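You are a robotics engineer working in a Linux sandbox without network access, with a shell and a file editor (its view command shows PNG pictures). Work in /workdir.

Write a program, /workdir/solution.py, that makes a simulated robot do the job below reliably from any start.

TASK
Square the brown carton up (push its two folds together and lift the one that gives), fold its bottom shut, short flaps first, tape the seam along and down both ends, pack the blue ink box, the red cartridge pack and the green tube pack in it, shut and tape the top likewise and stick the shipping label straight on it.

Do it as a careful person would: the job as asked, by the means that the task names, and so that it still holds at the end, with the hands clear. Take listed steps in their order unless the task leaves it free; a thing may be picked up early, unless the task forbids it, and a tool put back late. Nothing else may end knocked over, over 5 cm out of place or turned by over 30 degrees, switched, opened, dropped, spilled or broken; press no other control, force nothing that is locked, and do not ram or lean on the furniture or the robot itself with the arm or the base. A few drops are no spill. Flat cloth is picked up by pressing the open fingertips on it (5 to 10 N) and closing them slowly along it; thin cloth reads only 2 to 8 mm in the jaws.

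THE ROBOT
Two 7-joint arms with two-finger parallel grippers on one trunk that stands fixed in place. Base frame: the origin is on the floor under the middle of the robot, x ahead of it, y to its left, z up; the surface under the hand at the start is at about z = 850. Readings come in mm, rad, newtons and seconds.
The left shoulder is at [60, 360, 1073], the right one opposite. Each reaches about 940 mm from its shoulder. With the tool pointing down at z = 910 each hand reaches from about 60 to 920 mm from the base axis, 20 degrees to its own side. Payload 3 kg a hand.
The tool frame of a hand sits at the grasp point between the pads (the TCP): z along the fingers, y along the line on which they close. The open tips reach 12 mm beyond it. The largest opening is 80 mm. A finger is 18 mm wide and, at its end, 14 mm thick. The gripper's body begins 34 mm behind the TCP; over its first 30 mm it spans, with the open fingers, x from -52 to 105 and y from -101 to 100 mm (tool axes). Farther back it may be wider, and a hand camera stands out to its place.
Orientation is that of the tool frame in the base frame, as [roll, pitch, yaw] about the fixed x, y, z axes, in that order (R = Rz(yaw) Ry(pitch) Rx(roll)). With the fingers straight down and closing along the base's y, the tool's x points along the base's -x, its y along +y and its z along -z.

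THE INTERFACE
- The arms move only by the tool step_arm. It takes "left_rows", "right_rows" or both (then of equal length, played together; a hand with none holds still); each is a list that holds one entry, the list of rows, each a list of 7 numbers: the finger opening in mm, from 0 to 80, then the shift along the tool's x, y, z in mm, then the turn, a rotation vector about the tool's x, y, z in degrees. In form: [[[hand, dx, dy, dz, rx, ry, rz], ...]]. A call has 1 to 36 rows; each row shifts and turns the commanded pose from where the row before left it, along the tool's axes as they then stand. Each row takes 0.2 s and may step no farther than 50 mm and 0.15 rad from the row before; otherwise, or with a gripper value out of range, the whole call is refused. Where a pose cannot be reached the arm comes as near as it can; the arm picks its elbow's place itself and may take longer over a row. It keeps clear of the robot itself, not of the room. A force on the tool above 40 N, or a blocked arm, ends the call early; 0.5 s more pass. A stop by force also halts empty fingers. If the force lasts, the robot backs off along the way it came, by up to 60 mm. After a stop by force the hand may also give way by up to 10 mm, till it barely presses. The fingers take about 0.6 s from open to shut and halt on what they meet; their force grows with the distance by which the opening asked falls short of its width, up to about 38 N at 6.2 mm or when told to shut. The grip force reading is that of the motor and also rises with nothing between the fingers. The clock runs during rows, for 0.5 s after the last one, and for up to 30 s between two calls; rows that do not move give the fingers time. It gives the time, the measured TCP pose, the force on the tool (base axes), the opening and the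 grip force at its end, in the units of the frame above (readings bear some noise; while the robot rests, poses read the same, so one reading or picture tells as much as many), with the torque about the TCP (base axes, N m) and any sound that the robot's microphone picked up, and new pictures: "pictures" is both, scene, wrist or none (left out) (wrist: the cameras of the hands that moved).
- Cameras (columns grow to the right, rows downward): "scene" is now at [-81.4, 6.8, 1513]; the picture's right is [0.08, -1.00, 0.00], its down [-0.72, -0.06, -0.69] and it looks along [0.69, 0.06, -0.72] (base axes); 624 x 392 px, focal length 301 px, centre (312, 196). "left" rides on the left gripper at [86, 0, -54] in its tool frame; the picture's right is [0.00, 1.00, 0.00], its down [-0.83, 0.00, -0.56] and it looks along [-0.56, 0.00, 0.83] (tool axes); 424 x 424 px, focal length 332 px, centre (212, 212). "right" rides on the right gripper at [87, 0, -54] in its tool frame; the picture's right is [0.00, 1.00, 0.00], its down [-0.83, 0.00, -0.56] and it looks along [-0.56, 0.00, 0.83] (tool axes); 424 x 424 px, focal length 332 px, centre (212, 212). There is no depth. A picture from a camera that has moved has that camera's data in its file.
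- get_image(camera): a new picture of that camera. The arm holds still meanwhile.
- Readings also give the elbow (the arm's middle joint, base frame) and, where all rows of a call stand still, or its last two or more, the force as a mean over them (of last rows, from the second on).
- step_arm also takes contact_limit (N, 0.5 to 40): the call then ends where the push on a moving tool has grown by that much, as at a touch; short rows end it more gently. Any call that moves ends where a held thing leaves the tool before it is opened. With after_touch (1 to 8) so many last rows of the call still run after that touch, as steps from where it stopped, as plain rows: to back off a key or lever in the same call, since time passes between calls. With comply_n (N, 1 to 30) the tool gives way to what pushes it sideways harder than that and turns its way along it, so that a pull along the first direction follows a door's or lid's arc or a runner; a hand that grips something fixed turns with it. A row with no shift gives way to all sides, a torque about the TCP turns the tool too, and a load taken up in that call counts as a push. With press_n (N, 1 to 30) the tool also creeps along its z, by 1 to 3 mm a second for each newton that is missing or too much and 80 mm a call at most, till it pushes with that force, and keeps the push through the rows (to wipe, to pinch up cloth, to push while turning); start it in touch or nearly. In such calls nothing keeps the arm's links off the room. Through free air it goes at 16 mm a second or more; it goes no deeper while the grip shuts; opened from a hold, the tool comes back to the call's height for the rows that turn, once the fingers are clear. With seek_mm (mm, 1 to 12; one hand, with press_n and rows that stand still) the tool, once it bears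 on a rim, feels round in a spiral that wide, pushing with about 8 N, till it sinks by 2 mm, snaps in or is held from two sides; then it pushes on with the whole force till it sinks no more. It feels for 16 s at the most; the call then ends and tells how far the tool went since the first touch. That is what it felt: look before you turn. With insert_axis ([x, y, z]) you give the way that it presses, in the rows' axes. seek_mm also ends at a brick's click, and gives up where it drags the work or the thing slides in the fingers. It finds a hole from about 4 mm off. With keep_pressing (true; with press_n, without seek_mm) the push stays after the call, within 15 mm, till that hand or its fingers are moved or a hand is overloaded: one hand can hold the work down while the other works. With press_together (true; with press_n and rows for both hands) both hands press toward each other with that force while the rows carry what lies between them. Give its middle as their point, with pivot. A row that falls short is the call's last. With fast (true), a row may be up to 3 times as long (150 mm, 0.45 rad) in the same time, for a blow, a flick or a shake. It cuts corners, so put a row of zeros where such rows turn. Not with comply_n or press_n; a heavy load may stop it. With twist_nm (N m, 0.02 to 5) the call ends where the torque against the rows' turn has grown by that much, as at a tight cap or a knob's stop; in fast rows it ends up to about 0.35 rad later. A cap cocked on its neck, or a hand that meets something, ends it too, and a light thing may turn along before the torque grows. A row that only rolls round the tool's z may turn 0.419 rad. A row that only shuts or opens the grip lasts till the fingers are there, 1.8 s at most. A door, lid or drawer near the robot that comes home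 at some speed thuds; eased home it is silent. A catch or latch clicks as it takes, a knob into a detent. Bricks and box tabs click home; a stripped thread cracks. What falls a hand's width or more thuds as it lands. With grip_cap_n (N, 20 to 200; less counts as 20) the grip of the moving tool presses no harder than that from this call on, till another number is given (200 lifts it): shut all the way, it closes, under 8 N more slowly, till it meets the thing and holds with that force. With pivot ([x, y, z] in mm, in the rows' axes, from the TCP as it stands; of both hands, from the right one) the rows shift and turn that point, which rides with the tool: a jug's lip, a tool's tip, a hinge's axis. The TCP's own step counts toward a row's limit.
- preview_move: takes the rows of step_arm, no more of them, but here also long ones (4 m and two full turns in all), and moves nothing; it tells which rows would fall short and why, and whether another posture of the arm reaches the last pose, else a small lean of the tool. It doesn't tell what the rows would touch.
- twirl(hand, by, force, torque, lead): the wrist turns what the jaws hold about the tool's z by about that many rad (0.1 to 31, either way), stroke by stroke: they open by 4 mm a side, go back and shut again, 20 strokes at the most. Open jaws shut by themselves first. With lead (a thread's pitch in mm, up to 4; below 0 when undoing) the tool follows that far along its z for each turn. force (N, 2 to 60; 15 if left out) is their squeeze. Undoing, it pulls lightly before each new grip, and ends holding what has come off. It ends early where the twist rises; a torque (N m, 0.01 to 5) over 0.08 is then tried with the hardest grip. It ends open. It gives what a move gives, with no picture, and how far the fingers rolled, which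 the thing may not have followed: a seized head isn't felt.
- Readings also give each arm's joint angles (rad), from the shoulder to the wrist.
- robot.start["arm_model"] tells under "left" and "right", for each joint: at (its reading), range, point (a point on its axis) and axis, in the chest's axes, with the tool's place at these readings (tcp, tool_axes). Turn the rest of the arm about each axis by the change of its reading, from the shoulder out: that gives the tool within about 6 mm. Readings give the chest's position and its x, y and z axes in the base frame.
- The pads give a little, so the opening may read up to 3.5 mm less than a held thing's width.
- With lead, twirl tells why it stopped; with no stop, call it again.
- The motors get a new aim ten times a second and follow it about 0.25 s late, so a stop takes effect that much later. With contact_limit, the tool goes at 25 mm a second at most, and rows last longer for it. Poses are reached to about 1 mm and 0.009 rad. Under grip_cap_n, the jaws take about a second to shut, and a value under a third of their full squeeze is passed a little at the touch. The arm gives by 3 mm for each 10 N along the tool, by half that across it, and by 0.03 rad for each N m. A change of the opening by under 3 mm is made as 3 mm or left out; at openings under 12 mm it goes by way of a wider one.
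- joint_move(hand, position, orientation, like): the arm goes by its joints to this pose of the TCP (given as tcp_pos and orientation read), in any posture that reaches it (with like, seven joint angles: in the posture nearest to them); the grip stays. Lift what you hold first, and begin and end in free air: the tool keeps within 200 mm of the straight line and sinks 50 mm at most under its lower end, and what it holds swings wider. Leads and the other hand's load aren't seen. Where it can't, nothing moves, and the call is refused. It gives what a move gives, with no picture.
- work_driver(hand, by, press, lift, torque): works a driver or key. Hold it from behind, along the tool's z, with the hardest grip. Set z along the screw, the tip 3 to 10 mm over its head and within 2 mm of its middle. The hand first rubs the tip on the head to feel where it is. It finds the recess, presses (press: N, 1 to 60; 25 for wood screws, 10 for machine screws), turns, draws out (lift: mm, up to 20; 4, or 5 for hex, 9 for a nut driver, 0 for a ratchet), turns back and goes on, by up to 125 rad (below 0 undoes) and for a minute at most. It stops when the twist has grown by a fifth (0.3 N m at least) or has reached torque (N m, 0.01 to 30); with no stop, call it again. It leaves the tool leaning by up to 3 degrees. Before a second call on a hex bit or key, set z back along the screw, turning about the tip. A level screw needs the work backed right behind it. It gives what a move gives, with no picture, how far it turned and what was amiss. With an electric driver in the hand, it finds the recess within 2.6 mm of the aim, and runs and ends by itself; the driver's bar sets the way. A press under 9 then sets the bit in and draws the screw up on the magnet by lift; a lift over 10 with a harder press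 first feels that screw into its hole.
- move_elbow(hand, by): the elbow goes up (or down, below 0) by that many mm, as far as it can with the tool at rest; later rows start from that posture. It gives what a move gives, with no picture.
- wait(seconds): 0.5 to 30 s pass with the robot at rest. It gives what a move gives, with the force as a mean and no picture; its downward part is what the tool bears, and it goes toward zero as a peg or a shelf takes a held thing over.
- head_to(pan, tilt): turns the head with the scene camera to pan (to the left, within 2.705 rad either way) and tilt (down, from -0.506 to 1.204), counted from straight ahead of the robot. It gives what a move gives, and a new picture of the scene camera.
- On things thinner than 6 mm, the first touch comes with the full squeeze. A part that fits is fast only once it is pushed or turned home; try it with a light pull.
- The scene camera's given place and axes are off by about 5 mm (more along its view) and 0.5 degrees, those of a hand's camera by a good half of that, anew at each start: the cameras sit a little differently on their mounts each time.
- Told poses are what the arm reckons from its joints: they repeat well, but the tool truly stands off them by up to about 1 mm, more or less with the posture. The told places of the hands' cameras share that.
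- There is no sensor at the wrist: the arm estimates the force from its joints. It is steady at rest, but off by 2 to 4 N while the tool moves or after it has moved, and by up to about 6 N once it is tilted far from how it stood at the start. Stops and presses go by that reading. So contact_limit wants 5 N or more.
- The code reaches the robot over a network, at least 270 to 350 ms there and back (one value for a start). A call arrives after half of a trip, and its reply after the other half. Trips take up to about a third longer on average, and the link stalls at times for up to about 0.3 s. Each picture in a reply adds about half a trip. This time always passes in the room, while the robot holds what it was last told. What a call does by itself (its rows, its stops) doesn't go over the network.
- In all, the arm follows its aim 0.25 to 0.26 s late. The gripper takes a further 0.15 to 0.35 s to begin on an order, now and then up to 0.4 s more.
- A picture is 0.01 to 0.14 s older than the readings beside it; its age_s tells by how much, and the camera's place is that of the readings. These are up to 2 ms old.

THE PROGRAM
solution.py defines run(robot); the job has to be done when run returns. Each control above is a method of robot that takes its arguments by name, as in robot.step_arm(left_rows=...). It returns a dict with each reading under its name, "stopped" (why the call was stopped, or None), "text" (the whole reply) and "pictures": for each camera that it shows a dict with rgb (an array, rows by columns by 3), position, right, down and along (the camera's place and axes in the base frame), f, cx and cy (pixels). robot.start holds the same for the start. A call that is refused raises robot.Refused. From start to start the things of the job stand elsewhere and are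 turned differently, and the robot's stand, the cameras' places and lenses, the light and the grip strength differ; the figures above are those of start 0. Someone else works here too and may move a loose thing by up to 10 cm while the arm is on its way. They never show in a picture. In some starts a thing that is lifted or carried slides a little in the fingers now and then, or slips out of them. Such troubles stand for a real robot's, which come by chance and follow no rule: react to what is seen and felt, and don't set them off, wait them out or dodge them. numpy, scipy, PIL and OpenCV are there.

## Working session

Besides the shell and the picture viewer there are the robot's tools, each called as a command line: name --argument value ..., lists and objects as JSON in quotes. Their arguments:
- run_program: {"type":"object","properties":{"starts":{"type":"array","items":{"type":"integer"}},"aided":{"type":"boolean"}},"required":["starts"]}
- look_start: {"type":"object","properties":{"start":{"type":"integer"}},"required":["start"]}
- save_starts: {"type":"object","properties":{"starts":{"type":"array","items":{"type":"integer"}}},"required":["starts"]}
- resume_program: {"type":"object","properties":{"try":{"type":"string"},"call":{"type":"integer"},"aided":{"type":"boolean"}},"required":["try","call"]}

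Start 0 reads:
clock: 0.0
left_tcp_pos: [458.8, 268.9, 1155.5]
left_orientation: [-3.142, 0.0, -3.14]
left_force: [0.0, 0.0, 0.0]
left_wrist_torque: [0.0, 0.0, 0.0]
left_finger_gap: 80.0
left_gripper_force: 0.1
left_joint angles: [0.082, -0.476, 0.12, 2.33, 0.058, 1.286, 0.175]
left_elbow: [-13.1, 356.1, 1391.1]
right_tcp_pos: [662.0, -182.5, 1135.8]
right_orientation: [-3.14, 0.002, -3.141]
right_force: [0.0, 0.0, 0.0]
right_wrist_torque: [0.0, 0.0, 0.0]
right_finger_gap: 80.0
right_gripper_force: 0.0
right_joint angles: [0.216, 0.213, 0.079, 1.625, -0.019, 1.304, 0.298]
right_elbow: [201.9, -322.0, 1364.0]
chest position: [-0.1, 0.0, 1073.0]
chest axes: [[1.0, 0.0, 0.0], [0.0, 1.0, 0.0], [0.0, 0.0, 1.0]]
head pan, tilt: [0.082, 0.803]
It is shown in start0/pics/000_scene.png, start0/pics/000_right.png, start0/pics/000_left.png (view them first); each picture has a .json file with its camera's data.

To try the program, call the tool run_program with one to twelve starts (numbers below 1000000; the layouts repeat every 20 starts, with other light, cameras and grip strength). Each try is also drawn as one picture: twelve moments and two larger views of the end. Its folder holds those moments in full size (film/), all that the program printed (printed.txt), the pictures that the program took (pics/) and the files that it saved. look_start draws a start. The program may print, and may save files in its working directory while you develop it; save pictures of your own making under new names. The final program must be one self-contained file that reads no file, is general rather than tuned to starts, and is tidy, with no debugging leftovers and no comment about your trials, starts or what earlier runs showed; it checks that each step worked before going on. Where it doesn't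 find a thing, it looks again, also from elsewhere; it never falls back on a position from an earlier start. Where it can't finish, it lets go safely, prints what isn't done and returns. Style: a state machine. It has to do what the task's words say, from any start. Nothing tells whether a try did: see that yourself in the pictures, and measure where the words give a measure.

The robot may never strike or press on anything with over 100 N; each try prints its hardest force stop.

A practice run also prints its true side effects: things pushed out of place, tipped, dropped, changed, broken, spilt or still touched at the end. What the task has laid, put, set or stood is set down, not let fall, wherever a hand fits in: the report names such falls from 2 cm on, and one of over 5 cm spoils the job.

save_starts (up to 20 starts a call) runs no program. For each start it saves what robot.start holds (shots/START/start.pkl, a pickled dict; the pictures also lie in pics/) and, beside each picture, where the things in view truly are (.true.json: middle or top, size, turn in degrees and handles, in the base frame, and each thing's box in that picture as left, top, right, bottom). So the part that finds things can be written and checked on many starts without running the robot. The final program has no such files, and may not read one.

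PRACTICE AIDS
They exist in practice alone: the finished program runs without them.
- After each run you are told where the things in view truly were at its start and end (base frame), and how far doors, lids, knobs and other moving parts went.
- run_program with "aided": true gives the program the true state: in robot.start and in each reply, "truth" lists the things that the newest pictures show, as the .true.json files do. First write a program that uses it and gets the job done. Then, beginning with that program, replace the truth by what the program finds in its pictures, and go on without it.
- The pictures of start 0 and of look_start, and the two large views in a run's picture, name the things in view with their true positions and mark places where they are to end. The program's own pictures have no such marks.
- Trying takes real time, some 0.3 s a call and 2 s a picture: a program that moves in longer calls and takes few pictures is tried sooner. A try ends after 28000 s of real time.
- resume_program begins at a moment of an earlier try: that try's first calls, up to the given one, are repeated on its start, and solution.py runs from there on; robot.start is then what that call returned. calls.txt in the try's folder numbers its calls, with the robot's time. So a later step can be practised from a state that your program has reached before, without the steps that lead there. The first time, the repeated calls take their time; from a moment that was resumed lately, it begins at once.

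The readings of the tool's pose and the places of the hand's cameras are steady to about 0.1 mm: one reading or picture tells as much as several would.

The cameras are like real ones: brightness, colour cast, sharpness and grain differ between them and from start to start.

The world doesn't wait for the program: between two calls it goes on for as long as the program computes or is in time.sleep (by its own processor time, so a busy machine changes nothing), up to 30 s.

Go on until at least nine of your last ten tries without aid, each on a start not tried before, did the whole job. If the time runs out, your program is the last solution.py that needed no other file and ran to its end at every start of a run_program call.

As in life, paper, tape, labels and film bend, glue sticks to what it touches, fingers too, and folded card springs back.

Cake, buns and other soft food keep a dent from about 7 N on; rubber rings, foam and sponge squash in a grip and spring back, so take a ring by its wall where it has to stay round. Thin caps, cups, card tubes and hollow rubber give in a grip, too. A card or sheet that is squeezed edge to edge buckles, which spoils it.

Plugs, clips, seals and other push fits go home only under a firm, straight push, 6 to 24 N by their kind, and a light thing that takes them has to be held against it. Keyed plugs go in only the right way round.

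```bash
cd /workdir && ls -laR . | head -50 && cat start0/pics/*.json && nproc && free -g && python3 -V
```

```text
.:
total 16
drwxr-xr-x  4 agent agent 4096 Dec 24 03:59 .
drwxr-xr-x 22 root  root  4096 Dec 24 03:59 ..
drwxr-xr-x  2 agent agent 4096 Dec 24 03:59 pics
drwxr-xr-x  3 agent agent 4096 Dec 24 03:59 start0

./pics:
total 8
drwxr-xr-x 2 agent agent 4096 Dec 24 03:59 .
drwxr-xr-x 4 agent agent 4096 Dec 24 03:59 ..

./start0:
total 12
drwxr-xr-x 3 agent agent 4096 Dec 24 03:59 .
drwxr-xr-x 4 agent agent 4096 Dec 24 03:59 ..
drwxr-xr-x 2 agent agent 4096 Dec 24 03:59 pics

./start0/pics:
total 920
drwxr-xr-x 2 agent agent   4096 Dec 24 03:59 .
drwxr-xr-x 3 agent agent   4096 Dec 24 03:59 ..
-rw-r--r-- 1 agent agent    191 Jan  1  1970 000_left.json
-rw-r--r-- 1 agent agent 298565 Jan  1  1970 000_left.png
-rw-r--r-- 1 agent agent    196 Jan  1  1970 000_right.json
-rw-r--r-- 1 agent agent 215638 Jan  1  1970 000_right.png
-rw-r--r-- 1 agent agent    194 Jan  1  1970 000_scene.json
-rw-r--r-- 1 agent agent 403471 Jan  1  1970 000_scene.png
{"position": [372.6, 267.5, 1208.8], "right": [-0.0017, 1.0, 0.0006], "down": [0.8263, 0.001, 0.5633], "along": [0.5633, 0.0015, -0.8263], "f": 331.8, "cx": 212.0, "cy": 212.0, "age_s": 0.02}{"position": [575.2, -182.3, 1188.9], "right": [-0.0003, 1.0, -0.0011], "down": [0.8259, 0.0008, 0.5638], "along": [0.5638, -0.0007, -0.8259], "f": 331.8, "cx": 212.0, "cy": 212.0, "age_s": 0.033}{"position": [-81.4, 6.8, 1513.0], "right": [0.0824, -0.9966, 0.0], "down": [-0.7174, -0.0593, -0.6942], "along": [0.6918, 0.0572, -0.7198], "f": 300.8, "cx": 312.0, "cy": 196.0, "age_s": 0.043}2
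               total        used        free      shared  buff/cache   available
Mem:               3           0           3           0           0           3
Swap:              0           0           0
Python 3.13.15
```

View /workdir/start0/pics/000_scene.png

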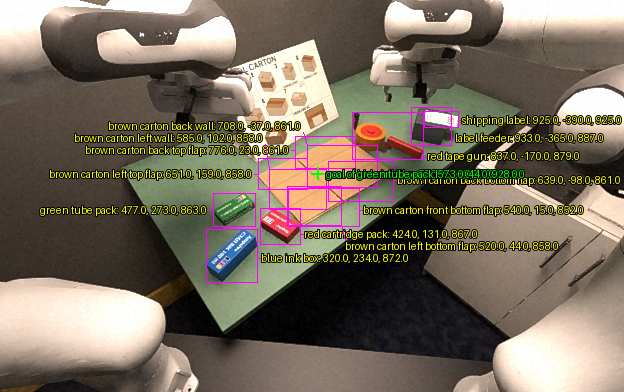

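View /workdir/start0/pics/000_right.png

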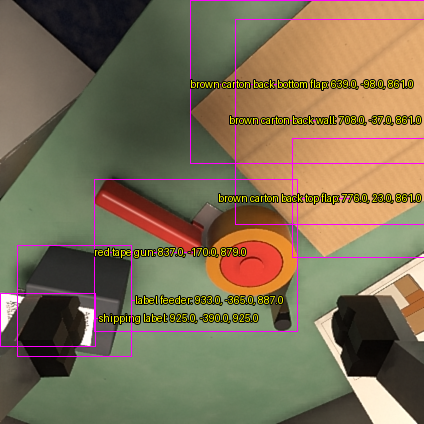

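View /workdir/start0/pics/000_left.png

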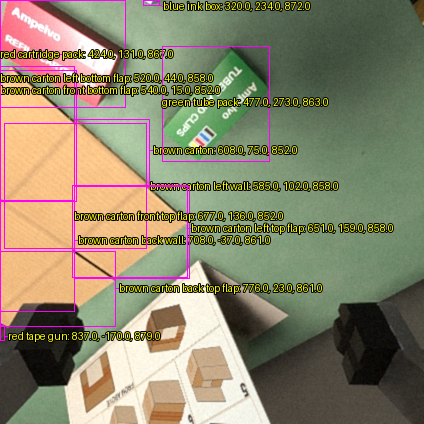

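save_starts --starts '[0,1,2,3,4,5,6,7,8,9,10,11,12,13,14,15,16,17,18,19]'

```text
shots/0: start.pkl, pics/000_scene.true.json, pics/000_right.true.json, pics/000_left.true.json
shots/1: start.pkl, pics/000_scene.true.json, pics/000_right.true.json, pics/000_left.true.json
shots/2: start.pkl, pics/000_scene.true.json, pics/000_right.true.json, pics/000_left.true.json
shots/3: start.pkl, pics/000_scene.true.json, pics/000_right.true.json, pics/000_left.true.json
shots/4: start.pkl, pics/000_scene.true.json, pics/000_right.true.json, pics/000_left.true.json
shots/5: start.pkl, pics/000_scene.true.json, pics/000_right.true.json, pics/000_left.true.json
shots/6: start.pkl, pics/000_scene.true.json, pics/000_right.true.json, pics/000_left.true.json
shots/7: start.pkl, pics/000_scene.true.json, pics/000_right.true.json, pics/000_left.true.json
shots/8: start.pkl, pics/000_scene.true.json, pics/000_right.true.json, pics/000_left.true.json
shots/9: start.pkl, pics/000_scene.true.json, pics/000_right.true.json, pics/000_left.true.json
shots/10: start.pkl, pics/000_scene.true.json, pics/000_right.true.json, pics/000_left.true.json
shots/11: start.pkl, pics/000_scene.true.json, pics/000_right.true.json, pics/000_left.true.json
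shots/12: start.pkl, pics/000_scene.true.json, pics/000_right.true.json, pics/000_left.true.json
shots/13: start.pkl, pics/000_scene.true.json, pics/000_right.true.json, pics/000_left.true.json
shots/14: start.pkl, pics/000_scene.true.json, pics/000_right.true.json, pics/000_left.true.json
shots/15: start.pkl, pics/000_scene.true.json, pics/000_right.true.json, pics/000_left.true.json
shots/16: start.pkl, pics/000_scene.true.json, pics/000_right.true.json, pics/000_left.true.json
shots/17: start.pkl, pics/000_scene.true.json, pics/000_right.true.json, pics/000_left.true.json
shots/18: start.pkl, pics/000_scene.true.json, pics/000_right.true.json, pics/000_left.true.json
shots/19: start.pkl, pics/000_scene.true.json, pics/000_right.true.json, pics/000_left.true.json
```

```bash
cd /workdir && ls shots/0 shots/0/pics && cat shots/0/pics/000_scene.true.json && python3 -c "
import pickle
d=pickle.load(open('shots/0/start.pkl','rb'))
for k,v in d.items():
    if k=='pictures':
        for c,p in v.items(): print(c,{a:(b if a!='rgb' else b.shape) for a,b in p.items()})
    else: print(k,repr(v))
"; pip list 2>/dev/null
```

```text
shots/0:
pics
start.pkl

shots/0/pics:
000_left.json
000_left.png
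000_left.true.json
000_right.json
000_right.png
000_right.true.json
000_scene.json
000_scene.png
000_scene.true.json
{"time_s": 0.0, "things": [{"name": "brown carton", "centre": [608.0, 75.0, 852.0], "size": [220.0, 106.0, 4.0], "yaw": -49.0, "tilt": 0, "foot_top_z": [850.0, 853.0]}, {"name": "blue ink box", "centre": [320.0, 234.0, 872.0], "size": [128.0, 44.0, 44.0], "yaw": 150.0, "tilt": 0, "foot_top_z": [850.0, 894.0], "box": [206, 229, 257, 282]}, {"name": "brown carton inside", "top": [573.0, 44.0, 928.0], "size": [208.0, 138.0], "yaw": -49.0}, {"name": "red cartridge pack", "centre": [424.0, 131.0, 867.0], "size": [95.0, 55.0, 34.0], "yaw": 59.0, "tilt": 0, "foot_top_z": [850.0, 884.0], "box": [260, 208, 300, 244]}, {"name": "green tube pack", "centre": [477.0, 273.0, 863.0], "size": [105.0, 52.0, 26.0], "yaw": -42.0, "tilt": 0, "foot_top_z": [850.0, 876.0], "box": [213, 193, 255, 226]}, {"name": "shipping label", "centre": [925.0, -390.0, 925.0], "size": [76.0, 114.0, 0.0], "yaw": -16.0, "tilt": 0, "foot_top_z": [924.0, 926.0], "box": [424, 111, 458, 127]}, {"name": "brown carton back bottom flap", "centre": [639.0, -98.0, 861.0], "handles": [[640.0, -144.0, 861.0]], "moves": "turns", "axis": [0.66, -0.75, 0.0], "pivot": [668.0, -72.0, 861.0], "now": 0.0, "shut_open": [90.0, 0.0], "box": [328, 161, 393, 201]}, {"name": "brown carton back wall", "centre": [708.0, -37.0, 861.0], "moves": "turns", "axis": [-0.75, -0.66, 0.0], "pivot": [780.0, -120.0, 859.0], "now": 178.0, "shut_open": [90.0, 0.0], "box": [307, 145, 377, 187]}, {"name": "red tape gun", "centre": [837.0, -170.0, 879.0], "size": [307.0, 125.0, 58.0], "yaw": 54.0, "tilt": 0, "foot_top_z": [850.0, 908.0], "handles": [[797.0, -256.0, 879.0]], "box": [352, 112, 423, 159]}, {"name": "brown carton back top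 flap", "centre": [776.0, 23.0, 861.0], "handles": [[798.0, 43.0, 861.0]], "moves": "turns", "axis": [-0.66, 0.75, 0.0], "pivot": [747.0, -2.0, 861.0], "now": 0.0, "shut_open": [90.0, 0.0], "box": [295, 136, 355, 168]}, {"name": "brown carton left wall", "centre": [585.0, 102.0, 858.0], "moves": "turns", "axis": [-0.75, -0.66, 0.0], "pivot": [635.0, 45.0, 859.0], "now": 2.0, "shut_open": [90.0, 0.0], "box": [269, 169, 326, 209]}, {"name": "brown carton front bottom flap", "centre": [540.0, 15.0, 852.0], "handles": [[494.0, 22.0, 852.0]], "moves": "turns", "axis": [-0.66, 0.75, 0.0], "pivot": [569.0, 40.0, 852.0], "now": 0.0, "shut_open": [90.0, 0.0], "box": [288, 188, 359, 226]}, {"name": "brown carton left top flap", "centre": [651.0, 159.0, 858.0], "handles": [[673.0, 179.0, 858.0]], "moves": "turns", "axis": [-0.66, 0.75, -0.03], "pivot": [622.0, 134.0, 858.0], "now": 0.0, "shut_open": [90.0, 0.0], "box": [258, 158, 307, 189]}, {"name": "brown carton left bottom flap", "centre": [520.0, 44.0, 858.0], "handles": [[513.0, 6.0, 859.0]], "moves": "turns", "axis": [0.66, -0.75, 0.03], "pivot": [548.0, 69.0, 858.0], "now": 0.0, "shut_open": [90.0, 0.0], "box": [287, 186, 341, 225]}, {"name": "brown carton front top flap", "centre": [677.0, 136.0, 852.0], "handles": [[699.0, 155.0, 852.0]], "moves": "turns", "axis": [0.66, -0.75, 0.0], "pivot": [648.0, 110.0, 852.0], "now": 0.0, "shut_open": [90.0, 0.0]}, {"name": "label feeder", "centre": [933.0, -365.0, 887.0], "size": [120.0, 118.0, 75.0], "yaw": -16.0, "tilt": 0, "foot_top_z": [850.0, 925.0], "box": [411, 107, 451, 145]}]}stopped None
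text 'clock: 0.0\nleft_tcp_pos: [458.8, 268.9, 1155.5]\nleft_orientation: [-3.142, 0.0, -3.14]\nleft_force: [0.0, 0.0, 0.0]\nleft_wrist_torque: [0.0, 0.0, 0.0]\nleft_finger_gap: 80.0\nleft_gripper_force: 0.1\nleft_joint angles: [0.082, -0.476, 0.12, 2.33, 0.058, 1.286, 0.175]\nleft_elbow: [-13.1, 356.1, 1391.1]\nright_tcp_pos: [662.0, -182.5, 1135.8]\nright_orientation: [-3.14, 0.002, -3.141]\nright_force: [0.0, 0.0, 0.0]\nright_wrist_torque: [0.0, 0.0, 0.0]\nright_finger_gap: 80.0\nright_gripper_force: 0.0\nright_joint angles: [0.216, 0.213, 0.079, 1.625, -0.019, 1.304, 0.298]\nright_elbow: [201.9, -322.0, 1364.0]\nchest position: [-0.1, 0.0, 1073.0]\nchest axes: [[1.0, 0.0, 0.0], [0.0, 1.0, 0.0], [0.0, 0.0, 1.0]]\nhead pan, tilt: [0.082, 0.803]'
clock 0.0
left_tcp_pos [458.8, 268.9, 1155.5]
left_orientation [-3.142, 0.0, -3.14]
left_force [0.0, 0.0, 0.0]
left_wrist_torque [0.0, 0.0, 0.0]
left_finger_gap 80.0
left_gripper_force 0.1
left_joint angles [0.082, -0.476, 0.12, 2.33, 0.058, 1.286, 0.175]
left_elbow [-13.1, 356.1, 1391.1]
right_tcp_pos [662.0, -182.5, 1135.8]
right_orientation [-3.14, 0.002, -3.141]
right_force [0.0, 0.0, 0.0]
right_wrist_torque [0.0, 0.0, 0.0]
right_finger_gap 80.0
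right_gripper_force 0.0
right_joint angles [0.216, 0.213, 0.079, 1.625, -0.019, 1.304, 0.298]
right_elbow [201.9, -322.0, 1364.0]
chest position [-0.1, 0.0, 1073.0]
chest axes [[1.0, 0.0, 0.0], [0.0, 1.0, 0.0], [0.0, 0.0, 1.0]]
head pan, tilt [0.082, 0.803]
scene {'position': array([ -81.4,    6.8, 1513. ]), 'right': array([ 0.0824, -0.9966,  0.    ]), 'down': array([-0.7174, -0.0593, -0.6942]), 'along': array([ 0.6918,  0.0572, -0.7198]), 'f': 300.8, 'cx': 312.0, 'cy': 196.0, 'age_s': 0.043, 'rgb': (392, 624, 3)}
right {'position': array([ 575.2, -182.3, 1188.9]), 'right': array([-3.0e-04,  1.0e+00, -1.1e-03]), 'down': array([8.259e-01, 8.000e-04, 5.638e-01]), 'along': array([ 5.638e-01, -7.000e-04, -8.259e-01]), 'f': 331.8, 'cx': 212.0, 'cy': 212.0, 'age_s': 0.033, 'rgb': (424, 424, 3)}
left {'position': array([ 372.6,  267.5, 1208.8]), 'right': array([-1.7e-03,  1.0e+00,  6.0e-04]), 'down': array([0.8263, 0.001 , 0.5633]), 'along': array([ 0.5633,  0.0015, -0.8263]), 'f': 331.8, 'cx': 212.0, 'cy': 212.0, 'age_s': 0.02, 'rgb': (424, 424, 3)}
arm_model {'left': {'at': [0.08238, -0.47665, 0.1199, 2.32984, 0.05707, 1.28561, 0.17401], 'range': [[-2.86234, 2.86234], [-1.72788, 1.72788], [-2.86234, 2.86234], [0.10472, 3.03687], [-2.86234, 2.86234], [-0.57596, 3.12414], [-3.64774, 2.07694]], 'point': [[60.0, 360.0, 0.0], [60.0, 360.0, 0.0], [-84.5, 371.9, 280.8], [-12.8, 356.1, 318.4], [372.2, 284.1, 289.5], [372.2, 284.1, 289.5], [459.0, 268.9, 182.5]], 'axis': [[0.0, 0.0, -1.0], [0.0822, 0.9966, 0.0], [0.4573, -0.0377, -0.8885], [0.1876, 0.9807, 0.0549], [-0.9454, 0.1651, 0.281], [0.1721, 0.9851, 0.0001], [-0.0005, 0.0, 1.0]], 'slides': [False, False, False, False, False, False, False], 'tcp': [459.0, 268.9, 82.5], 'tool_axes': [[-1.0, -0.001, -0.0005], [-0.001, 1.0, 0.0],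 [0.0005, 0.0, -1.0]]}, 'right': {'at': [0.21729, 0.2131, 0.07802, 1.62508, -0.01885, 1.30341, 0.2988], 'range': [[-2.86234, 2.86234], [-1.72788, 1.72788], [-2.86234, 2.86234], [0.10472, 3.03687], [-2.86234, 2.86234], [-0.57596, 3.12414], [-3.64774, 2.07694]], 'point': [[60.0, -360.0, 0.0], [60.0, -360.0, 0.0], [125.3, -345.6, 308.8], [202.4, -322.0, 291.4], [577.7, -208.2, 269.8], [577.7, -208.2, 269.8], [661.9, -182.4, 162.8]], 'axis': [[0.0, 0.0, 1.0], [-0.2156, 0.9765, 0.0], [0.2066, 0.0456, 0.9774], [-0.2893, 0.9571, 0.0165], [0.9221, 0.2833, -0.2637], [-0.2941, 0.9558, -0.0017], [0.0011, -0.0015, -1.0]], 'slides': [False, False, False, False, False, False, False], 'tcp': [662.0, -182.6, 62.8], 'tool_axes': [[-1.0, 0.0002, -0.0011], [0.0002, 1.0, -0.0015], [0.0011, -0.0015, -1.0]]}}
```

```bash
cd /workdir && python3 -c "
import pickle,json
import numpy as np
for s in range(20):
    th={}
    for c in ['scene','left','right']:
        for t in json.load(open(f'shots/{s}/pics/000_{c}.true.json'))['things']: th[t['name']]=t
    d=pickle.load(open(f'shots/{s}/start.pkl','rb'))
    o=f'{s}: '
    for n in ['brown carton','blue ink box','red cartridge pack','green tube pack','red tape gun','label feeder','shipping label']:
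        if n in th:
            t=th[n]; o+=f\"{n.split()[0]}{n.split()[1][0]} {[int(x) for x in t['centre']]} {int(t['yaw'])}| \"
    print(o)
    print('    ',[ [int(x) for x in th[n]['size']] for n in ['brown carton','brown carton inside','blue ink box','red cartridge pack','green tube pack','red tape gun'] if n in th], [n for n in th if not n.startswith('brown') and n not in ['blue ink box','red cartridge pack','green tube pack','red tape gun','label feeder','shipping label']], d['chest position'], d['head pan, tilt'])
"
python3 -c "
import pickle
from PIL import Image
im=Image.new('RGB',(624*3,392*3))
for i,s in enumerate(range(1,10)):
    d=pickle.load(open(f'shots/{s}/start.pkl','rb'))
    im.paste(Image.fromarray(d['pictures']['scene']['rgb']),(624*(i%3),392*(i//3)))
im.save('/tmp/m.png')
"; python3 -c "import mujoco" ; python3 -c "import cv2,scipy,numpy;print(cv2.__version__,scipy.__version__,numpy.__version__)"; python3 -c "import matplotlib"
```

```text
0: brownc [608, 75, 852] -49| bluei [320, 234, 872] 150| redc [424, 131, 867] 59| greent [477, 273, 863] -42| redt [837, -170, 879] 54| labelf [933, -365, 887] -16| shippingl [925, -390, 925] -16| 
     [[220, 106, 4], [208, 138], [128, 44, 44], [95, 55, 34], [105, 52, 26], [307, 125, 58]] [] [-0.1, 0.0, 1073.0] [0.082, 0.803]
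1: brownc [550, 25, 852] -90| bluei [444, 206, 872] -87| redc [683, 176, 867] 10| greent [662, 341, 863] 179| redt [569, -351, 879] 10| shippingl [575, -490, 925] -90| 
     [[220, 106, 4], [208, 138], [128, 44, 44], [95, 55, 34], [105, 52, 26], [307, 125, 58]] ['carton leaflet'] [0.1, -0.1, 1073.0] [-0.157, 0.801]
2: brownc [566, 8, 852] -81| bluei [498, 349, 872] -20| redc [495, 196, 867] 104| greent [622, 354, 863] 90| redt [660, -338, 879] 10| labelf [630, -513, 887] -90| shippingl [604, -513, 925] -90| 
     [[220, 106, 4], [208, 138], [128, 44, 44], [95, 55, 34], [105, 52, 26], [307, 125, 58]] [] [0.0, 0.0, 1073.0] [-0.073, 0.778]
3: brownc [550, 25, 852] -90| bluei [702, 375, 872] -84| redc [567, 374, 867] -171| greent [716, 210, 863] -143| redt [569, -351, 879] 10| labelf [601, -490, 887] -90| shippingl [575, -490, 925] -90| 
     [[220, 106, 4], [208, 138], [128, 44, 44], [95, 55, 34], [105, 52, 26], [307, 125, 58]] ['carton leaflet'] [0.1, -0.3, 1072.9] [-0.105, 0.752]
4: brownc [562, 28, 852] -38| bluei [341, 117, 872] -22| redc [451, 256, 867] -59| greent [631, 236, 863] 105| redt [877, -136, 879] 68| shippingl [956, -352, 925] -58| 
     [[220, 106, 4], [208, 138], [128, 44, 44], [95, 55, 34], [105, 52, 26], [307, 125, 58]] [] [-0.1, 0.1, 1072.9] [0.007, 0.799]
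5: brownc [561, 35, 852] -77| bluei [512, 299, 872] 72| redc [706, 225, 867] 116| greent [599, 319, 863] -93| redt [547, -330, 879] 17| shippingl [588, -520, 925] -116| 
     [[220, 106, 4], [208, 138], [128, 44, 44], [95, 55, 34], [105, 52, 26], [307, 125, 58]] [] [0.1, -0.1, 1072.9] [-0.106, 0.757]
6: bluei [422, 240, 872] -62| redc [542, 349, 867] 86| greent [742, 348, 863] 116| redt [577, -366, 879] -3| labelf [635, -518, 887] -91| shippingl [609, -518, 925] -91| 
     [[208, 138], [128, 44, 44], [95, 55, 34], [105, 52, 26], [307, 125, 58]] ['carton leaflet'] [0.1, -0.0, 1072.9] [-0.108, 0.805]
7: brownc [559, 8, 852] -92| bluei [440, 215, 872] -16| redc [580, 192, 867] -138| greent [712, 312, 863] 168| redt [575, -350, 879] 0| shippingl [495, -496, 925] -101| 
     [[220, 106, 4], [208, 138], [128, 44, 44], [95, 55, 34], [105, 52, 26], [307, 125, 58]] ['carton leaflet'] [0.1, 0.1, 1072.9] [-0.124, 0.82]
8: bluei [592, 147, 872] 19| redc [510, 265, 867] -86| greent [647, 235, 863] 4| redt [682, -398, 879] -7| labelf [585, -625, 887] -75| shippingl [560, -632, 925] -75| 
     [[208, 138], [128, 44, 44], [95, 55, 34], [105, 52, 26], [307, 125, 58]] [] [-0.0, -0.3, 1072.9] [-0.141, 0.794]
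9: brownc [603, -33, 852] -54| bluei [533, 181, 872] -8| redc [793, 169, 867] 159| greent [787, 295, 863] -2| redt [667, -397, 879] -10| shippingl [694, -569, 925] -98| 
     [[220, 106, 4], [208, 138], [128, 44, 44], [95, 55, 34], [105, 52, 26], [307, 125, 58]] [] [0.1, 0.1, 1073.0] [-0.148, 0.766]
10: brownc [468, 1, 852] -80| bluei [298, 230, 872] 102| redc [496, 329, 867] 8| greent [588, 198, 863] 129| redt [456, -350, 879] 5| shippingl [568, -521, 925] -115| 
     [[220, 106, 4], [208, 138], [128, 44, 44], [95, 55, 34], [105, 52, 26], [307, 125, 58]] ['carton leaflet'] [-0.1, 0.1, 1073.2] [-0.087, 0.885]
11: bluei [464, 211, 872] 147| redc [649, 214, 867] 161| greent [749, 355, 863] 177| redt [599, -305, 879] 11| shippingl [542, -520, 925] -69| 
     [[208, 138], [128, 44, 44], [95, 55, 34], [105, 52, 26], [307, 125, 58]] ['carton leaflet'] [0.1, 0.1, 1073.0] [-0.161, 0.81]
12: brownc [500, -25, 852] -90| bluei [440, 300, 872] -11| redc [509, 170, 867] 177| greent [624, 317, 863] -31| redt [519, -401, 879] 10| labelf [551, -540, 887] -90| shippingl [525, -540, 925] -90| 
     [[220, 106, 4], [208, 138], [128, 44, 44], [95, 55, 34], [105, 52, 26], [307, 125, 58]] [] [-0.2, -0.0, 1072.9] [-0.161, 0.845]
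13: brownc [650, 25, 852] -90| bluei [526, 370, 872] 14| redc [803, 310, 867] 101| greent [790, 178, 863] 12| redt [669, -351, 879] 10| labelf [701, -490, 887] -90| shippingl [675, -490, 925] -90| 
     [[220, 106, 4], [208, 138], [128, 44, 44], [95, 55, 34], [105, 52, 26], [307, 125, 58]] [] [0.1, 0.1, 1073.0] [-0.058, 0.744]
14: brownc [462, -25, 852] -96| bluei [445, 307, 872] 39| redc [620, 259, 867] 12| greent [447, 171, 863] 22| redt [514, -392, 879] 21| shippingl [433, -588, 925] -94| 
     [[220, 106, 4], [208, 138], [128, 44, 44], [95, 55, 34], [105, 52, 26], [307, 125, 58]] ['carton leaflet'] [-0.1, -0.1, 1073.2] [-0.152, 0.846]
15: bluei [419, 240, 872] -113| redc [651, 135, 867] 63| greent [621, 267, 863] 6| redt [536, -375, 879] 21| shippingl [494, -608, 925] -109| 
     [[208, 138], [128, 44, 44], [95, 55, 34], [105, 52, 26], [307, 125, 58]] ['carton leaflet'] [-0.2, -0.0, 1073.0] [-0.246, 0.873]
16: bluei [495, 309, 872] -2| redc [590, 172, 867] 165| greent [642, 327, 863] 53| redt [465, -322, 879] 4| shippingl [420, -525, 925] -112| 
     [[208, 138], [128, 44, 44], [95, 55, 34], [105, 52, 26], [307, 125, 58]] ['carton leaflet'] [-0.2, 0.0, 1073.0] [-0.15, 0.908]
17: bluei [341, 212, 872] -86| redc [438, 224, 867] -15| greent [584, 219, 863] -6| redt [582, -391, 879] 4| labelf [582, -547, 887] -91| shippingl [556, -546, 925] -91| 
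     [[208, 138], [128, 44, 44], [95, 55, 34], [105, 52, 26], [307, 125, 58]] ['carton leaflet'] [-0.0, -0.1, 1073.1] [-0.126, 0.883]
18: brownc [467, 3, 852] -107| bluei [388, 279, 872] -93| redc [558, 190, 867] 5| greent [664, 303, 863] 66| redt [593, -380, 879] -13| shippingl [571, -568, 925] -100| 
     [[220, 106, 4], [208, 138], [128, 44, 44], [95, 55, 34], [105, 52, 26], [307, 125, 58]] ['carton leaflet'] [0.1, 0.1, 1073.0] [-0.122, 0.829]
19: brownc [474, 17, 852] -86| bluei [442, 360, 872] -8| redc [514, 188, 867] -4| greent [658, 213, 863] 89| redt [598, -328, 879] 21| labelf [628, -528, 887] -90| shippingl [602, -528, 925] -90| 
     [[220, 106, 4], [208, 138], [128, 44, 44], [95, 55, 34], [105, 52, 26], [307, 125, 58]] [] [0.0, 0.0, 1073.0] [-0.126, 0.833]
4.12.0 1.16.1 2.3.5Traceback (most recent call last):
  File "<string>", line 1, in <module>
    import matplotlib
ModuleNotFoundError: No module named 'matplotlib'
```

View /tmp/m.png

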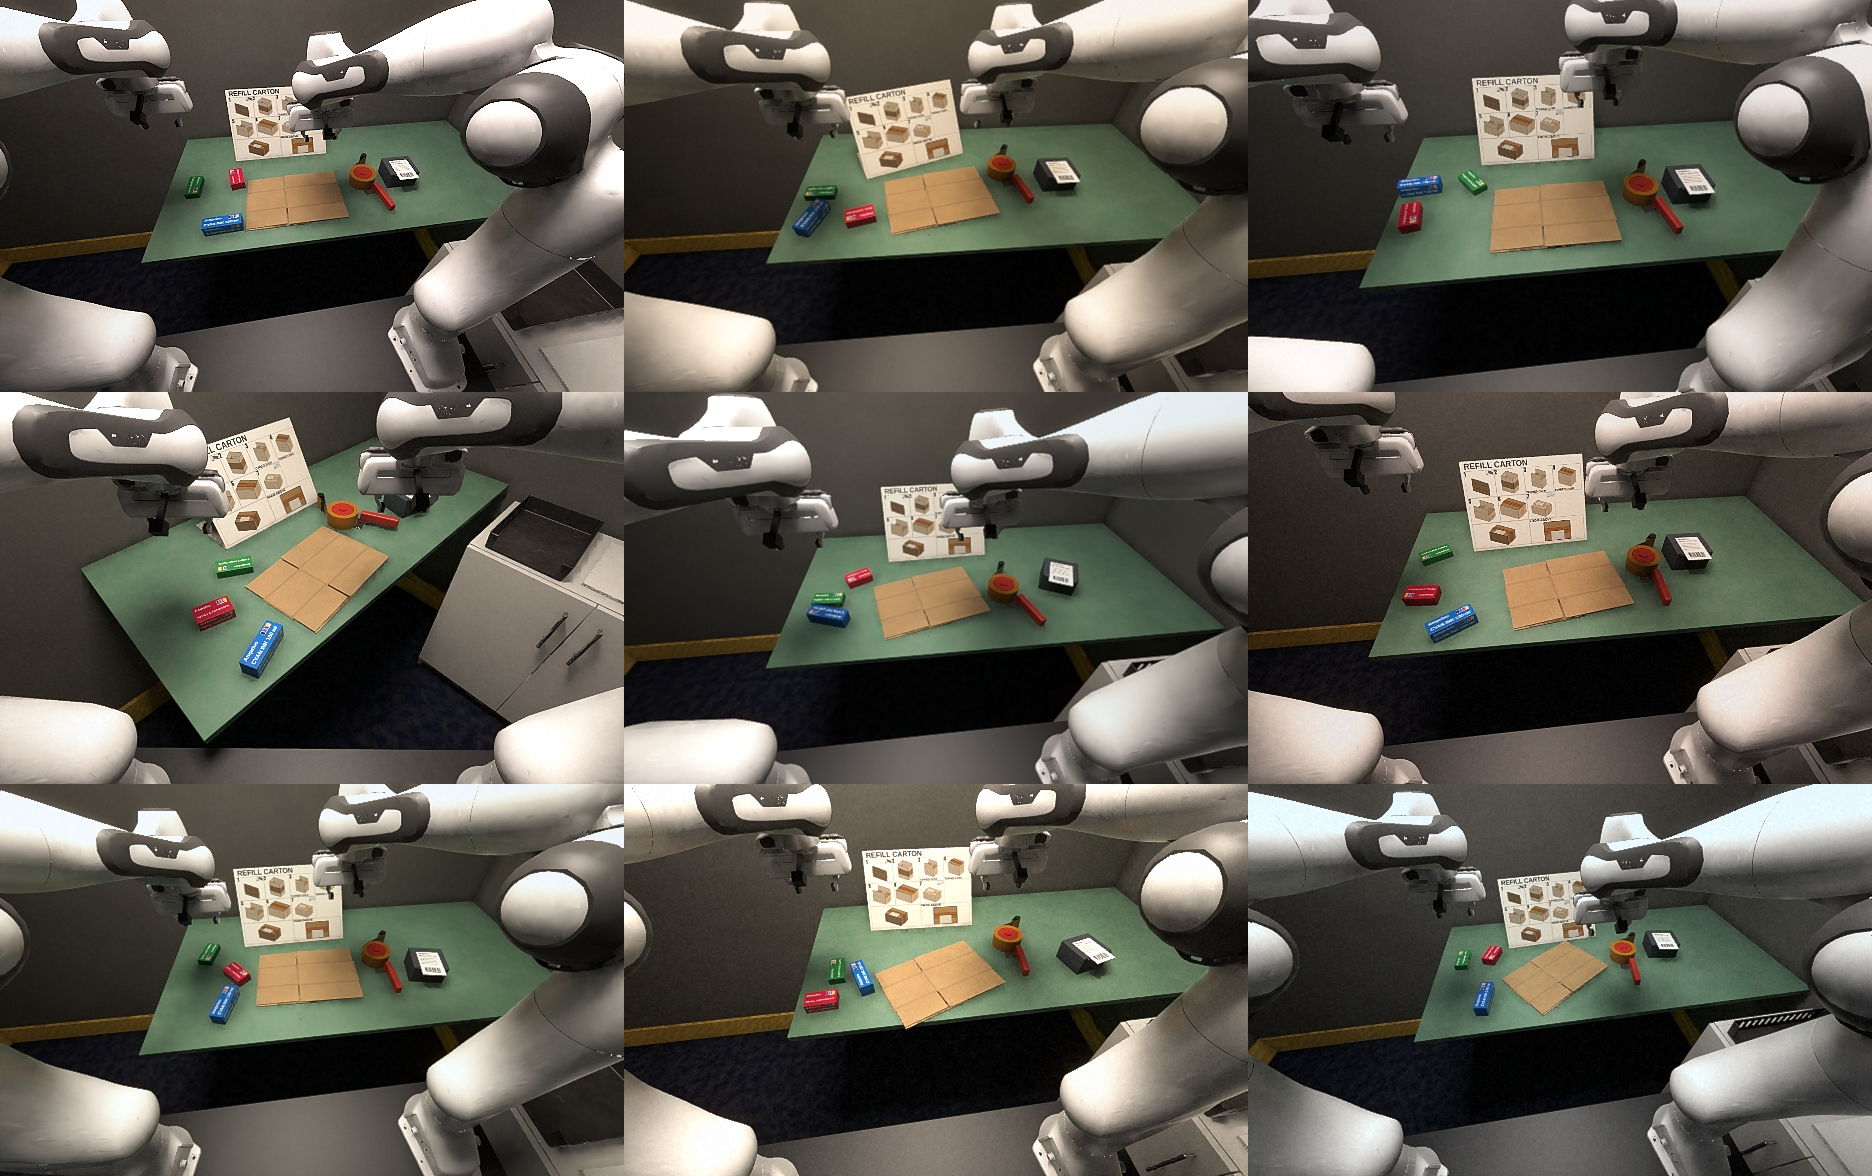

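```bash
cd /workdir && python3 -c "import mujoco; print(mujoco.__version__)"; python3 -c "
import json
for t in json.load(open('shots/3/pics/000_scene.true.json'))['things']: print(t)
"
mkdir -p dev && cat > dev/lib0.py <<'EOF'
import numpy as np, json, pickle
from scipy.spatial.transform import Rotation as Rot, Slerp
from PIL import Image
np.set_printoptions(precision=1, suppress=True, linewidth=160)
def unit(v):
    v=np.asarray(v,float); return v/np.linalg.norm(v)
def frame(z, y=None, x=None):
    z=unit(z)
    if y is not None:
        y=np.asarray(y,float); y=unit(y-z*(y@z)); x=np.cross(y,z)
    else:
        x=np.asarray(x,float); x=unit(x-z*(x@z)); y=np.cross(z,x)
    return np.column_stack([x,y,z])
def rot(axis,deg): return Rot.from_rotvec(unit(axis)*np.radians(deg)).as_matrix()
DOWN=frame([0,0,-1],y=[0,1,0])
CAM_P=np.array([86.5,0,-54.]); CAM_R=np.column_stack([[0,1,0],[-.826,0,-.5635],[-.5635,0,.826]])
def cam_pose(eye,target,right):
    a=unit(np.array(target,float)-eye); r=np.array(right,float); r=unit(r-a*(r@a)); d=np.cross(a,r)
    R=np.column_stack([r,d,a])@CAM_R.T
    R=Rot.from_matrix(R).as_matrix()
    return np.array(eye,float)-R@CAM_P,R
class Bot:
    def __init__(s,robot):
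        s.r=robot; s.last=robot.start; s.grip={h:s.last[h+'_finger_gap'] for h in('left','right')}
        for h in s.grip:
            if s.last[h+'_gripper_force']>10: s.grip[h]=0
        s.truth={}; s.upd(robot.start); s.n=0
    def upd(s,o):
        if 'left_tcp_pos' in o: s.last=o
        t=o.get('truth')
        if t:
            if isinstance(t,dict): t=t.get('things',[])
            for x in t: s.truth[x['name']]=x
        return o
    def pose(s,h):
        return np.array(s.last[h+'_tcp_pos'],float),Rot.from_euler('xyz',s.last[h+'_orientation']).as_matrix()
    def force(s,h): return np.array(s.last[h+'_force'])
    def rows(s,paths,step=40,turn=8):
        cur={h:s.pose(h)+(s.grip[h],) for h in paths}; rows={h:[] for h in paths}
        n=max(len(p) for p in paths.values())
        for i in range(n):
            tg={}
            for h,p in paths.items():
                w=p[min(i,len(p)-1)]
                tg[h]=(cur[h][0] if w[0] is None else np.array(w[0],float),cur[h][1] if len(w)<2 or w[1] is None else w[1],cur[h][2] if len(w)<3 or w[2] is None else w[2])
            k=1
            for h in paths:
                k=max(k,int(np.ceil(np.linalg.norm(tg[h][0]-cur[h][0])/step-1e-6)),int(np.ceil(np.degrees(Rot.from_matrix(cur[h][1].T@tg[h][1]).magnitude())/turn-1e-6)))
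            for h in paths:
                p,R,_=cur[h]; rv=Rot.from_matrix(R.T@tg[h][1]).as_rotvec()/k; d=(tg[h][0]-p)/k
                for j in range(k):
                    rows[h].append([float(np.clip(tg[h][2],0,80))]+list(map(float,R.T@d))+list(map(float,np.degrees(rv))))
                    R=R@Rot.from_rotvec(rv).as_matrix()
                cur[h]=tg[h]
        return rows
    def go(s,step=40,turn=8,pictures=None,quiet=False,left=None,right=None,**kw):
        paths={h:p for h,p in(('left',left),('right',right)) if p is not None}
        rows=s.rows(paths,step,turn); n=len(next(iter(rows.values())))
        for i in range(0,n,36):
            a={h+'_rows':[r[i:i+36]] for h,r in rows.items()}
            if pictures and i+36>=n: a['pictures']=pictures
            o=s.upd(s.r.step_arm(**a,**kw))
            for h,r in rows.items(): s.grip[h]=r[i:i+36][-1][0]
            if o['stopped']: break
        if not quiet or o['stopped']:
            print('t%.0f'%o['clock'],' | '.join(f"{h[0]} {s.pose(h)[0]} F{s.force(h)} g{o[h+'_finger_gap']}" for h in paths),o['stopped'] or '')
        return o
    def jm(s,h,p,R,like=None):
        kw={} if like is None else {'like':list(map(float,like))}
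        o=s.upd(s.r.joint_move(hand=h,position=list(map(float,p)),orientation=list(map(float,Rot.from_matrix(R).as_euler('xyz'))),**kw))
        print('jm',h,s.pose(h)[0],o[h+'_joint angles'],o['stopped'] or '')
        return o
    def pic(s,c,name=None):
        o=s.upd(s.r.get_image(camera=c)); p=o['pictures'][c]
        if name:
            Image.fromarray(p['rgb']).save(name+'.png'); pickle.dump(dict(p,truth=o.get('truth')),open(name+'.pkl','wb'))
        return p
EOF
cat > dev/mk.sh <<'EOF'
#!/bin/bash
cd /workdir; cat "$@" > solution.py; python3 -m py_compile solution.py
EOF
chmod +x dev/mk.sh
cat > dev/e1.py <<'EOF'
def run(robot):
    b=Bot(robot)
    print(type(robot.start.get('truth')), [m for m in dir(robot) if not m.startswith('_')])
    def look(h,eye,tg,right,name):
        p,R=cam_pose(np.array(eye,float),tg,right)
        o=b.go(**{h:[(p,R)]}); print(name,p,o[h+'_joint angles'])
        b.pic(h,name); return o
    o=look('left',[640,120,1150],[880,90,1000],[0,1,0],'leaf0')
    print(o['text'])
    look('left',[720,180,1160],[900,170,1060],[0,1,0],'leaf1')
    look('left',[720,10,1160],[900,10,1060],[0,1,0],'leaf2')
    look('left',[690,10,1060],[860,10,930],[0,1,0],'leaf3')
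    look('left',[690,170,1060],[860,170,930],[0,1,0],'leaf4')
    b.go(left=[([450,300,1150],DOWN)])
    look('right',[560,-350,1170],[570,-350,880],[0,1,0],'gun0')
    look('right',[660,-330,1060],[670,-330,880],[0,1,0],'gun1')
    look('right',[590,-490,1120],[590,-490,880],[0,1,0],'lab0')
    look('right',[380,-490,1020],[560,-490,900],[0,1,0],'lab1')
EOF
dev/mk.sh dev/lib0.py dev/e1.py
```

```text
3.10.0
{'name': 'brown carton', 'centre': [550.0, 25.0, 852.0], 'size': [220.0, 106.0, 4.0], 'yaw': -90.0, 'tilt': 0, 'foot_top_z': [850.0, 853.0]}
{'name': 'blue ink box', 'centre': [702.0, 375.0, 872.0], 'size': [128.0, 44.0, 44.0], 'yaw': -84.0, 'tilt': 0, 'foot_top_z': [850.0, 894.0], 'box': [149, 175, 195, 198]}
{'name': 'brown carton inside', 'top': [503.0, 25.0, 928.0], 'size': [208.0, 138.0], 'yaw': -90.0}
{'name': 'red cartridge pack', 'centre': [567.0, 374.0, 867.0], 'size': [95.0, 55.0, 34.0], 'yaw': -171.0, 'tilt': 0, 'foot_top_z': [850.0, 884.0], 'box': [149, 201, 175, 234]}
{'name': 'green tube pack', 'centre': [716.0, 210.0, 863.0], 'size': [105.0, 52.0, 26.0], 'yaw': -143.0, 'tilt': 0, 'foot_top_z': [850.0, 876.0], 'box': [210, 169, 240, 196]}
{'name': 'shipping label', 'centre': [575.0, -490.0, 925.0], 'size': [76.0, 114.0, 0.0], 'yaw': -90.0, 'tilt': 0, 'foot_top_z': [924.0, 926.0], 'box': [427, 169, 467, 194]}
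{'name': 'brown carton back top flap', 'centre': [641.0, -125.0, 861.0], 'handles': [[671.0, -125.0, 861.0]], 'moves': 'turns', 'axis': [0.0, 1.0, 0.0], 'pivot': [603.0, -125.0, 861.0], 'now': 0.0, 'shut_open': [90.0, 0.0], 'box': [292, 181, 360, 200]}
{'name': 'brown carton back wall', 'centre': [550.0, -125.0, 861.0], 'moves': 'turns', 'axis': [-1.0, 0.0, 0.0], 'pivot': [550.0, -235.0, 859.0], 'now': 178.0, 'shut_open': [90.0, 0.0], 'box': [293, 195, 369, 226]}
{'name': 'red tape gun', 'centre': [569.0, -351.0, 879.0], 'size': [307.0, 125.0, 58.0], 'yaw': 10.0, 'tilt': 0, 'foot_top_z': [850.0, 908.0], 'handles': [[480.0, -384.0, 879.0]], 'box': [374, 159, 436, 235]}
{'name': 'brown carton back bottom flap', 'centre': [459.0, -125.0, 861.0], 'handles': [[429.0, -160.0, 861.0]], 'moves': 'turns', 'axis': [0.0, -1.0, 0.0], 'pivot': [497.0, -125.0, 861.0], 'now': 0.0, 'shut_open': [90.0, 0.0], 'box': [296, 220, 374, 247]}
{'name': 'brown carton front top flap', 'centre': [641.0, 25.0, 852.0], 'handles': [[671.0, 25.0, 852.0]], 'moves': 'turns', 'axis': [0.0, -1.0, 0.0], 'pivot': [603.0, 25.0, 852.0], 'now': 0.0, 'shut_open': [90.0, 0.0]}
{'name': 'brown carton left top flap', 'centre': [637.0, 60.0, 858.0], 'handles': [[667.0, 60.0, 858.0]], 'moves': 'turns', 'axis': [0.0, 1.0, -0.03], 'pivot': [599.0, 60.0, 858.0], 'now': 0.0, 'shut_open': [90.0, 0.0], 'box': [246, 186, 292, 206]}
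{'name': 'carton leaflet', 'centre': [919.0, -20.0, 983.0], 'size': [420.0, 193.0, 265.0], 'yaw': -90.0, 'tilt': 0, 'foot_top_z': [850.0, 1115.0], 'box': [224, 75, 346, 166]}
{'name': 'brown carton left wall', 'centre': [550.0, 60.0, 858.0], 'moves': 'turns', 'axis': [-1.0, 0.0, 0.0], 'pivot': [550.0, -15.0, 859.0], 'now': 2.0, 'shut_open': [90.0, 0.0], 'box': [243, 201, 294, 231]}
{'name': 'brown carton front bottom flap', 'centre': [459.0, 25.0, 852.0], 'handles': [[429.0, 61.0, 852.0]], 'moves': 'turns', 'axis': [0.0, 1.0, 0.0], 'pivot': [497.0, 25.0, 852.0], 'now': 0.0, 'shut_open': [90.0, 0.0], 'box': [242, 228, 321, 254]}
{'name': 'label feeder', 'centre': [601.0, -490.0, 887.0], 'size': [120.0, 118.0, 75.0], 'yaw': -90.0, 'tilt': 0, 'foot_top_z': [850.0, 925.0], 'box': [413, 164, 468, 205]}
```

run_program --starts '[3]' --aided true

```text
start 3: the program ran to its end; ended at 26 s after 19 calls; force stops 0; side effects: none; picture: runs/002_start3/film.png
truly, at the start (base frame, mm): brown carton middle [550.0, 25.0, 852.0], turned -90.0 degrees; blue ink box middle [702.0, 375.0, 872.0], turned -84.0 degrees; brown carton inside top [503.0, 25.0, 928.0], turned -90.0 degrees; red cartridge pack middle [567.0, 374.0, 867.0], turned -171.0 degrees; green tube pack middle [716.0, 210.0, 863.0], turned -143.0 degrees; shipping label middle [575.0, -490.0, 925.0], turned -90.0 degrees; brown carton back top flap middle [641.0, -125.0, 861.0], turned to 0.0 degrees (shut 90.0, open 0.0); brown carton back wall middle [550.0, -125.0, 861.0], turned to 178.0 degrees (shut 90.0, open 0.0); red tape gun middle [569.0, -351.0, 879.0], turned 10.0 degrees; brown carton back bottom flap middle [459.0, -125.0, 861.0], turned to 0.0 degrees (shut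 90.0, open 0.0); brown carton front top flap middle [641.0, 25.0, 852.0], turned to 0.0 degrees (shut 90.0, open 0.0); brown carton left top flap middle [637.0, 60.0, 858.0], turned to 0.0 degrees (shut 90.0, open 0.0); carton leaflet middle [919.0, -20.0, 983.0], turned -90.0 degrees; brown carton left wall middle [550.0, 60.0, 858.0], turned to 2.0 degrees (shut 90.0, open 0.0); brown carton front bottom flap middle [459.0, 25.0, 852.0], turned to 0.0 degrees (shut 90.0, open 0.0); label feeder middle [601.0, -490.0, 887.0], turned -90.0 degrees
truly, at the end (base frame, mm): blue ink box middle [702.0, 375.0, 872.0], turned -84.0 degrees; brown carton inside top [503.0, 25.0, 928.0], turned -90.0 degrees; red cartridge pack middle [567.0, 374.0, 867.0], turned -171.0 degrees; green tube pack middle [716.0, 210.0, 863.0], turned -143.0 degrees; shipping label middle [575.0, -490.0, 925.0], turned -90.0 degrees; label feeder middle [601.0, -490.0, 887.0], turned -90.0 degrees; red tape gun middle [569.0, -351.0, 879.0], turned 10.0 degrees; brown carton left bottom flap middle [463.0, 60.0, 858.0], turned to 0.0 degrees (shut 90.0, open 0.0); brown carton left wall middle [550.0, 60.0, 858.0], turned to 2.0 degrees (shut 90.0, open 0.0); brown carton back bottom flap middle [459.0, -125.0, 861.0], turned to 0.0 degrees (shut 90.0, open 0.0); brown carton back wall middle [550.0, -125.0, 861.0], turned to 178.0 degrees (shut 90.0, open 0.0); brown carton front bottom flap middle [459.0, 25.0, 852.0], turned to 0.0 degrees (shut 90.0, open 0.0); brown carton left top flap middle [637.0, 60.0, 858.0], turned to 0.0 degrees (shut 90.0, open 0.0); brown carton back top flap middle [641.0, -125.0, 861.0], turned to 0.0 degrees (shut 90.0, open 0.0)
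truly, parts that move: brown carton back top flap turns from 90 (shut) to 0 (open) degrees: 0 at the start, 0 to 0 on the way, 0 at the end; brown carton back wall turns from 90 (shut) to 0 (open) degrees: 178 at the start, 178 to 178 on the way, 178 at the end; brown carton back bottom flap turns from 90 (shut) to 0 (open) degrees: 0 at the start, 0 to 0 on the way, 0 at the end; brown carton front top flap turns from 90 (shut) to 0 (open) degrees: 0 at the start, 0 to 0 on the way, 0 at the end; brown carton left top flap turns from 90 (shut) to 0 (open) degrees: 0 at the start, 0 to 0 on the way, 0 at the end; brown carton left wall turns from 90 (shut) to 0 (open) degrees: 2 at the start, 2 to 2 on the way, 2 at the end; brown carton front bottom flap turns from 90 (shut) to 0 (open) degrees: 0 at the start, 0 to 0 on the way, 0 at the end; brown carton left bottom flap turns from 90 (shut) to 0 (open) degrees: 0 at the start, 0 to 0 on the way, 0 at the end
<class 'list'> ['Refused', 'start']
t2 l [ 740.5  110.  1136.6] F[-0.3  0.1 -1.7] g80.1 
leaf0 [ 740.5  110.2 1135.6] [0.211, 0.309, 0.171, 1.627, -0.155, 0.801, 0.375]
clock: 2.5
left_tcp_pos: [740.5, 110.0, 1136.6]
left_orientation: [-3.079, 0.414, 3.081]
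left_force: [-0.3, 0.1, -1.7]
left_wrist_torque: [0.05, -0.09, 0.06]
left_finger_gap: 80.1
left_gripper_force: 0.1
left_joint angles: [0.211, 0.309, 0.171, 1.627, -0.155, 0.801, 0.375]
left_elbow: [227.0, 310.0, 1349.0]
right_tcp_pos: [634.4, -181.1, 1170.8]
right_orientation: [-3.14, 0.0, -3.14]
right_force: [1.7, -0.2, -2.3]
right_wrist_torque: [0.08, 0.08, 0.01]
right_finger_gap: 80.1
right_gripper_force: 0.1
right_joint angles: [0.223, 0.124, 0.084, 1.656, -0.012, 1.361, 0.307]
right_elbow: [176.0, -326.0, 1376.0]
left joints allow a turn about the tool's z of: [4.189, -1.745]
chest position: [-0.1, -0.2, 1072.9]
chest axes: [[1.0, 0.0, 0.0002], [0.0, 1.0, -0.0001], [-0.0002, 0.0001, 1.0]]
head pan, tilt: [-0.105, 0.752]
t5 l [ 822.2  175.4 1149.1] F[ 1.3 -0.3 -1.9] g80.1 
leaf1 [ 821.4  175.5 1150.6] [0.157, 0.492, 0.122, 1.337, -0.171, 0.86, 0.286]
t7 l [ 821.5   10.4 1152.3] F[ 0.4  0.7 -0.5] g80.1 
leaf2 [ 821.5   10.  1150.5] [0.438, 0.827, 0.073, 0.759, -0.295, 1.145, 0.552]
t10 l [ 788.9    8.9 1035.1] F[-0.6 -0.1 -1.7] g80.1 
leaf3 [ 789.1   10.  1035.9] [0.412, 0.757, 0.101, 1.122, -0.255, 0.998, 0.583]
t12 l [ 789.2  170.  1035.2] F[-0.2 -0.1  0.5] g80.1 
leaf4 [ 789.1  170.  1035.9] [0.183, 0.517, 0.103, 1.531, -0.176, 0.791, 0.367]
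t16 l [ 449.3  298.1 1149.4] F[ 0.9  0.5 -0.3] g80.1 
t18 r [ 604.3 -349.9 1078.6] F[ 2.7 -2.  -1. ] g80.1 
gun0 [ 604.2 -350.  1078.1] [0.04, 0.363, -0.031, 1.517, 0.017, 1.826, 0.009]
t20 r [ 705.6 -330.3  969.2] F[ 2.  -1.9 -0.6] g80.1 
gun1 [ 706.1 -330.   969.1] [0.051, 0.824, -0.017, 1.049, 0.03, 1.815, 0.035]
t22 r [ 631.4 -490.2 1025.8] F[ 2.8 -0.8 -2.5] g80.1 
lab0 [ 631.  -490.  1026.6] [-0.11, 0.557, -0.099, 1.36, -0.066, 1.808, -0.211]
t26 r [ 480.3 -489.7 1002.5] F[ 1.6  0.7 -3.1] g80.1 
lab1 [ 480.4 -490.  1002.3] [-0.113, -0.36, -0.208, 2.772, 0.136, 0.358, -0.436]
```

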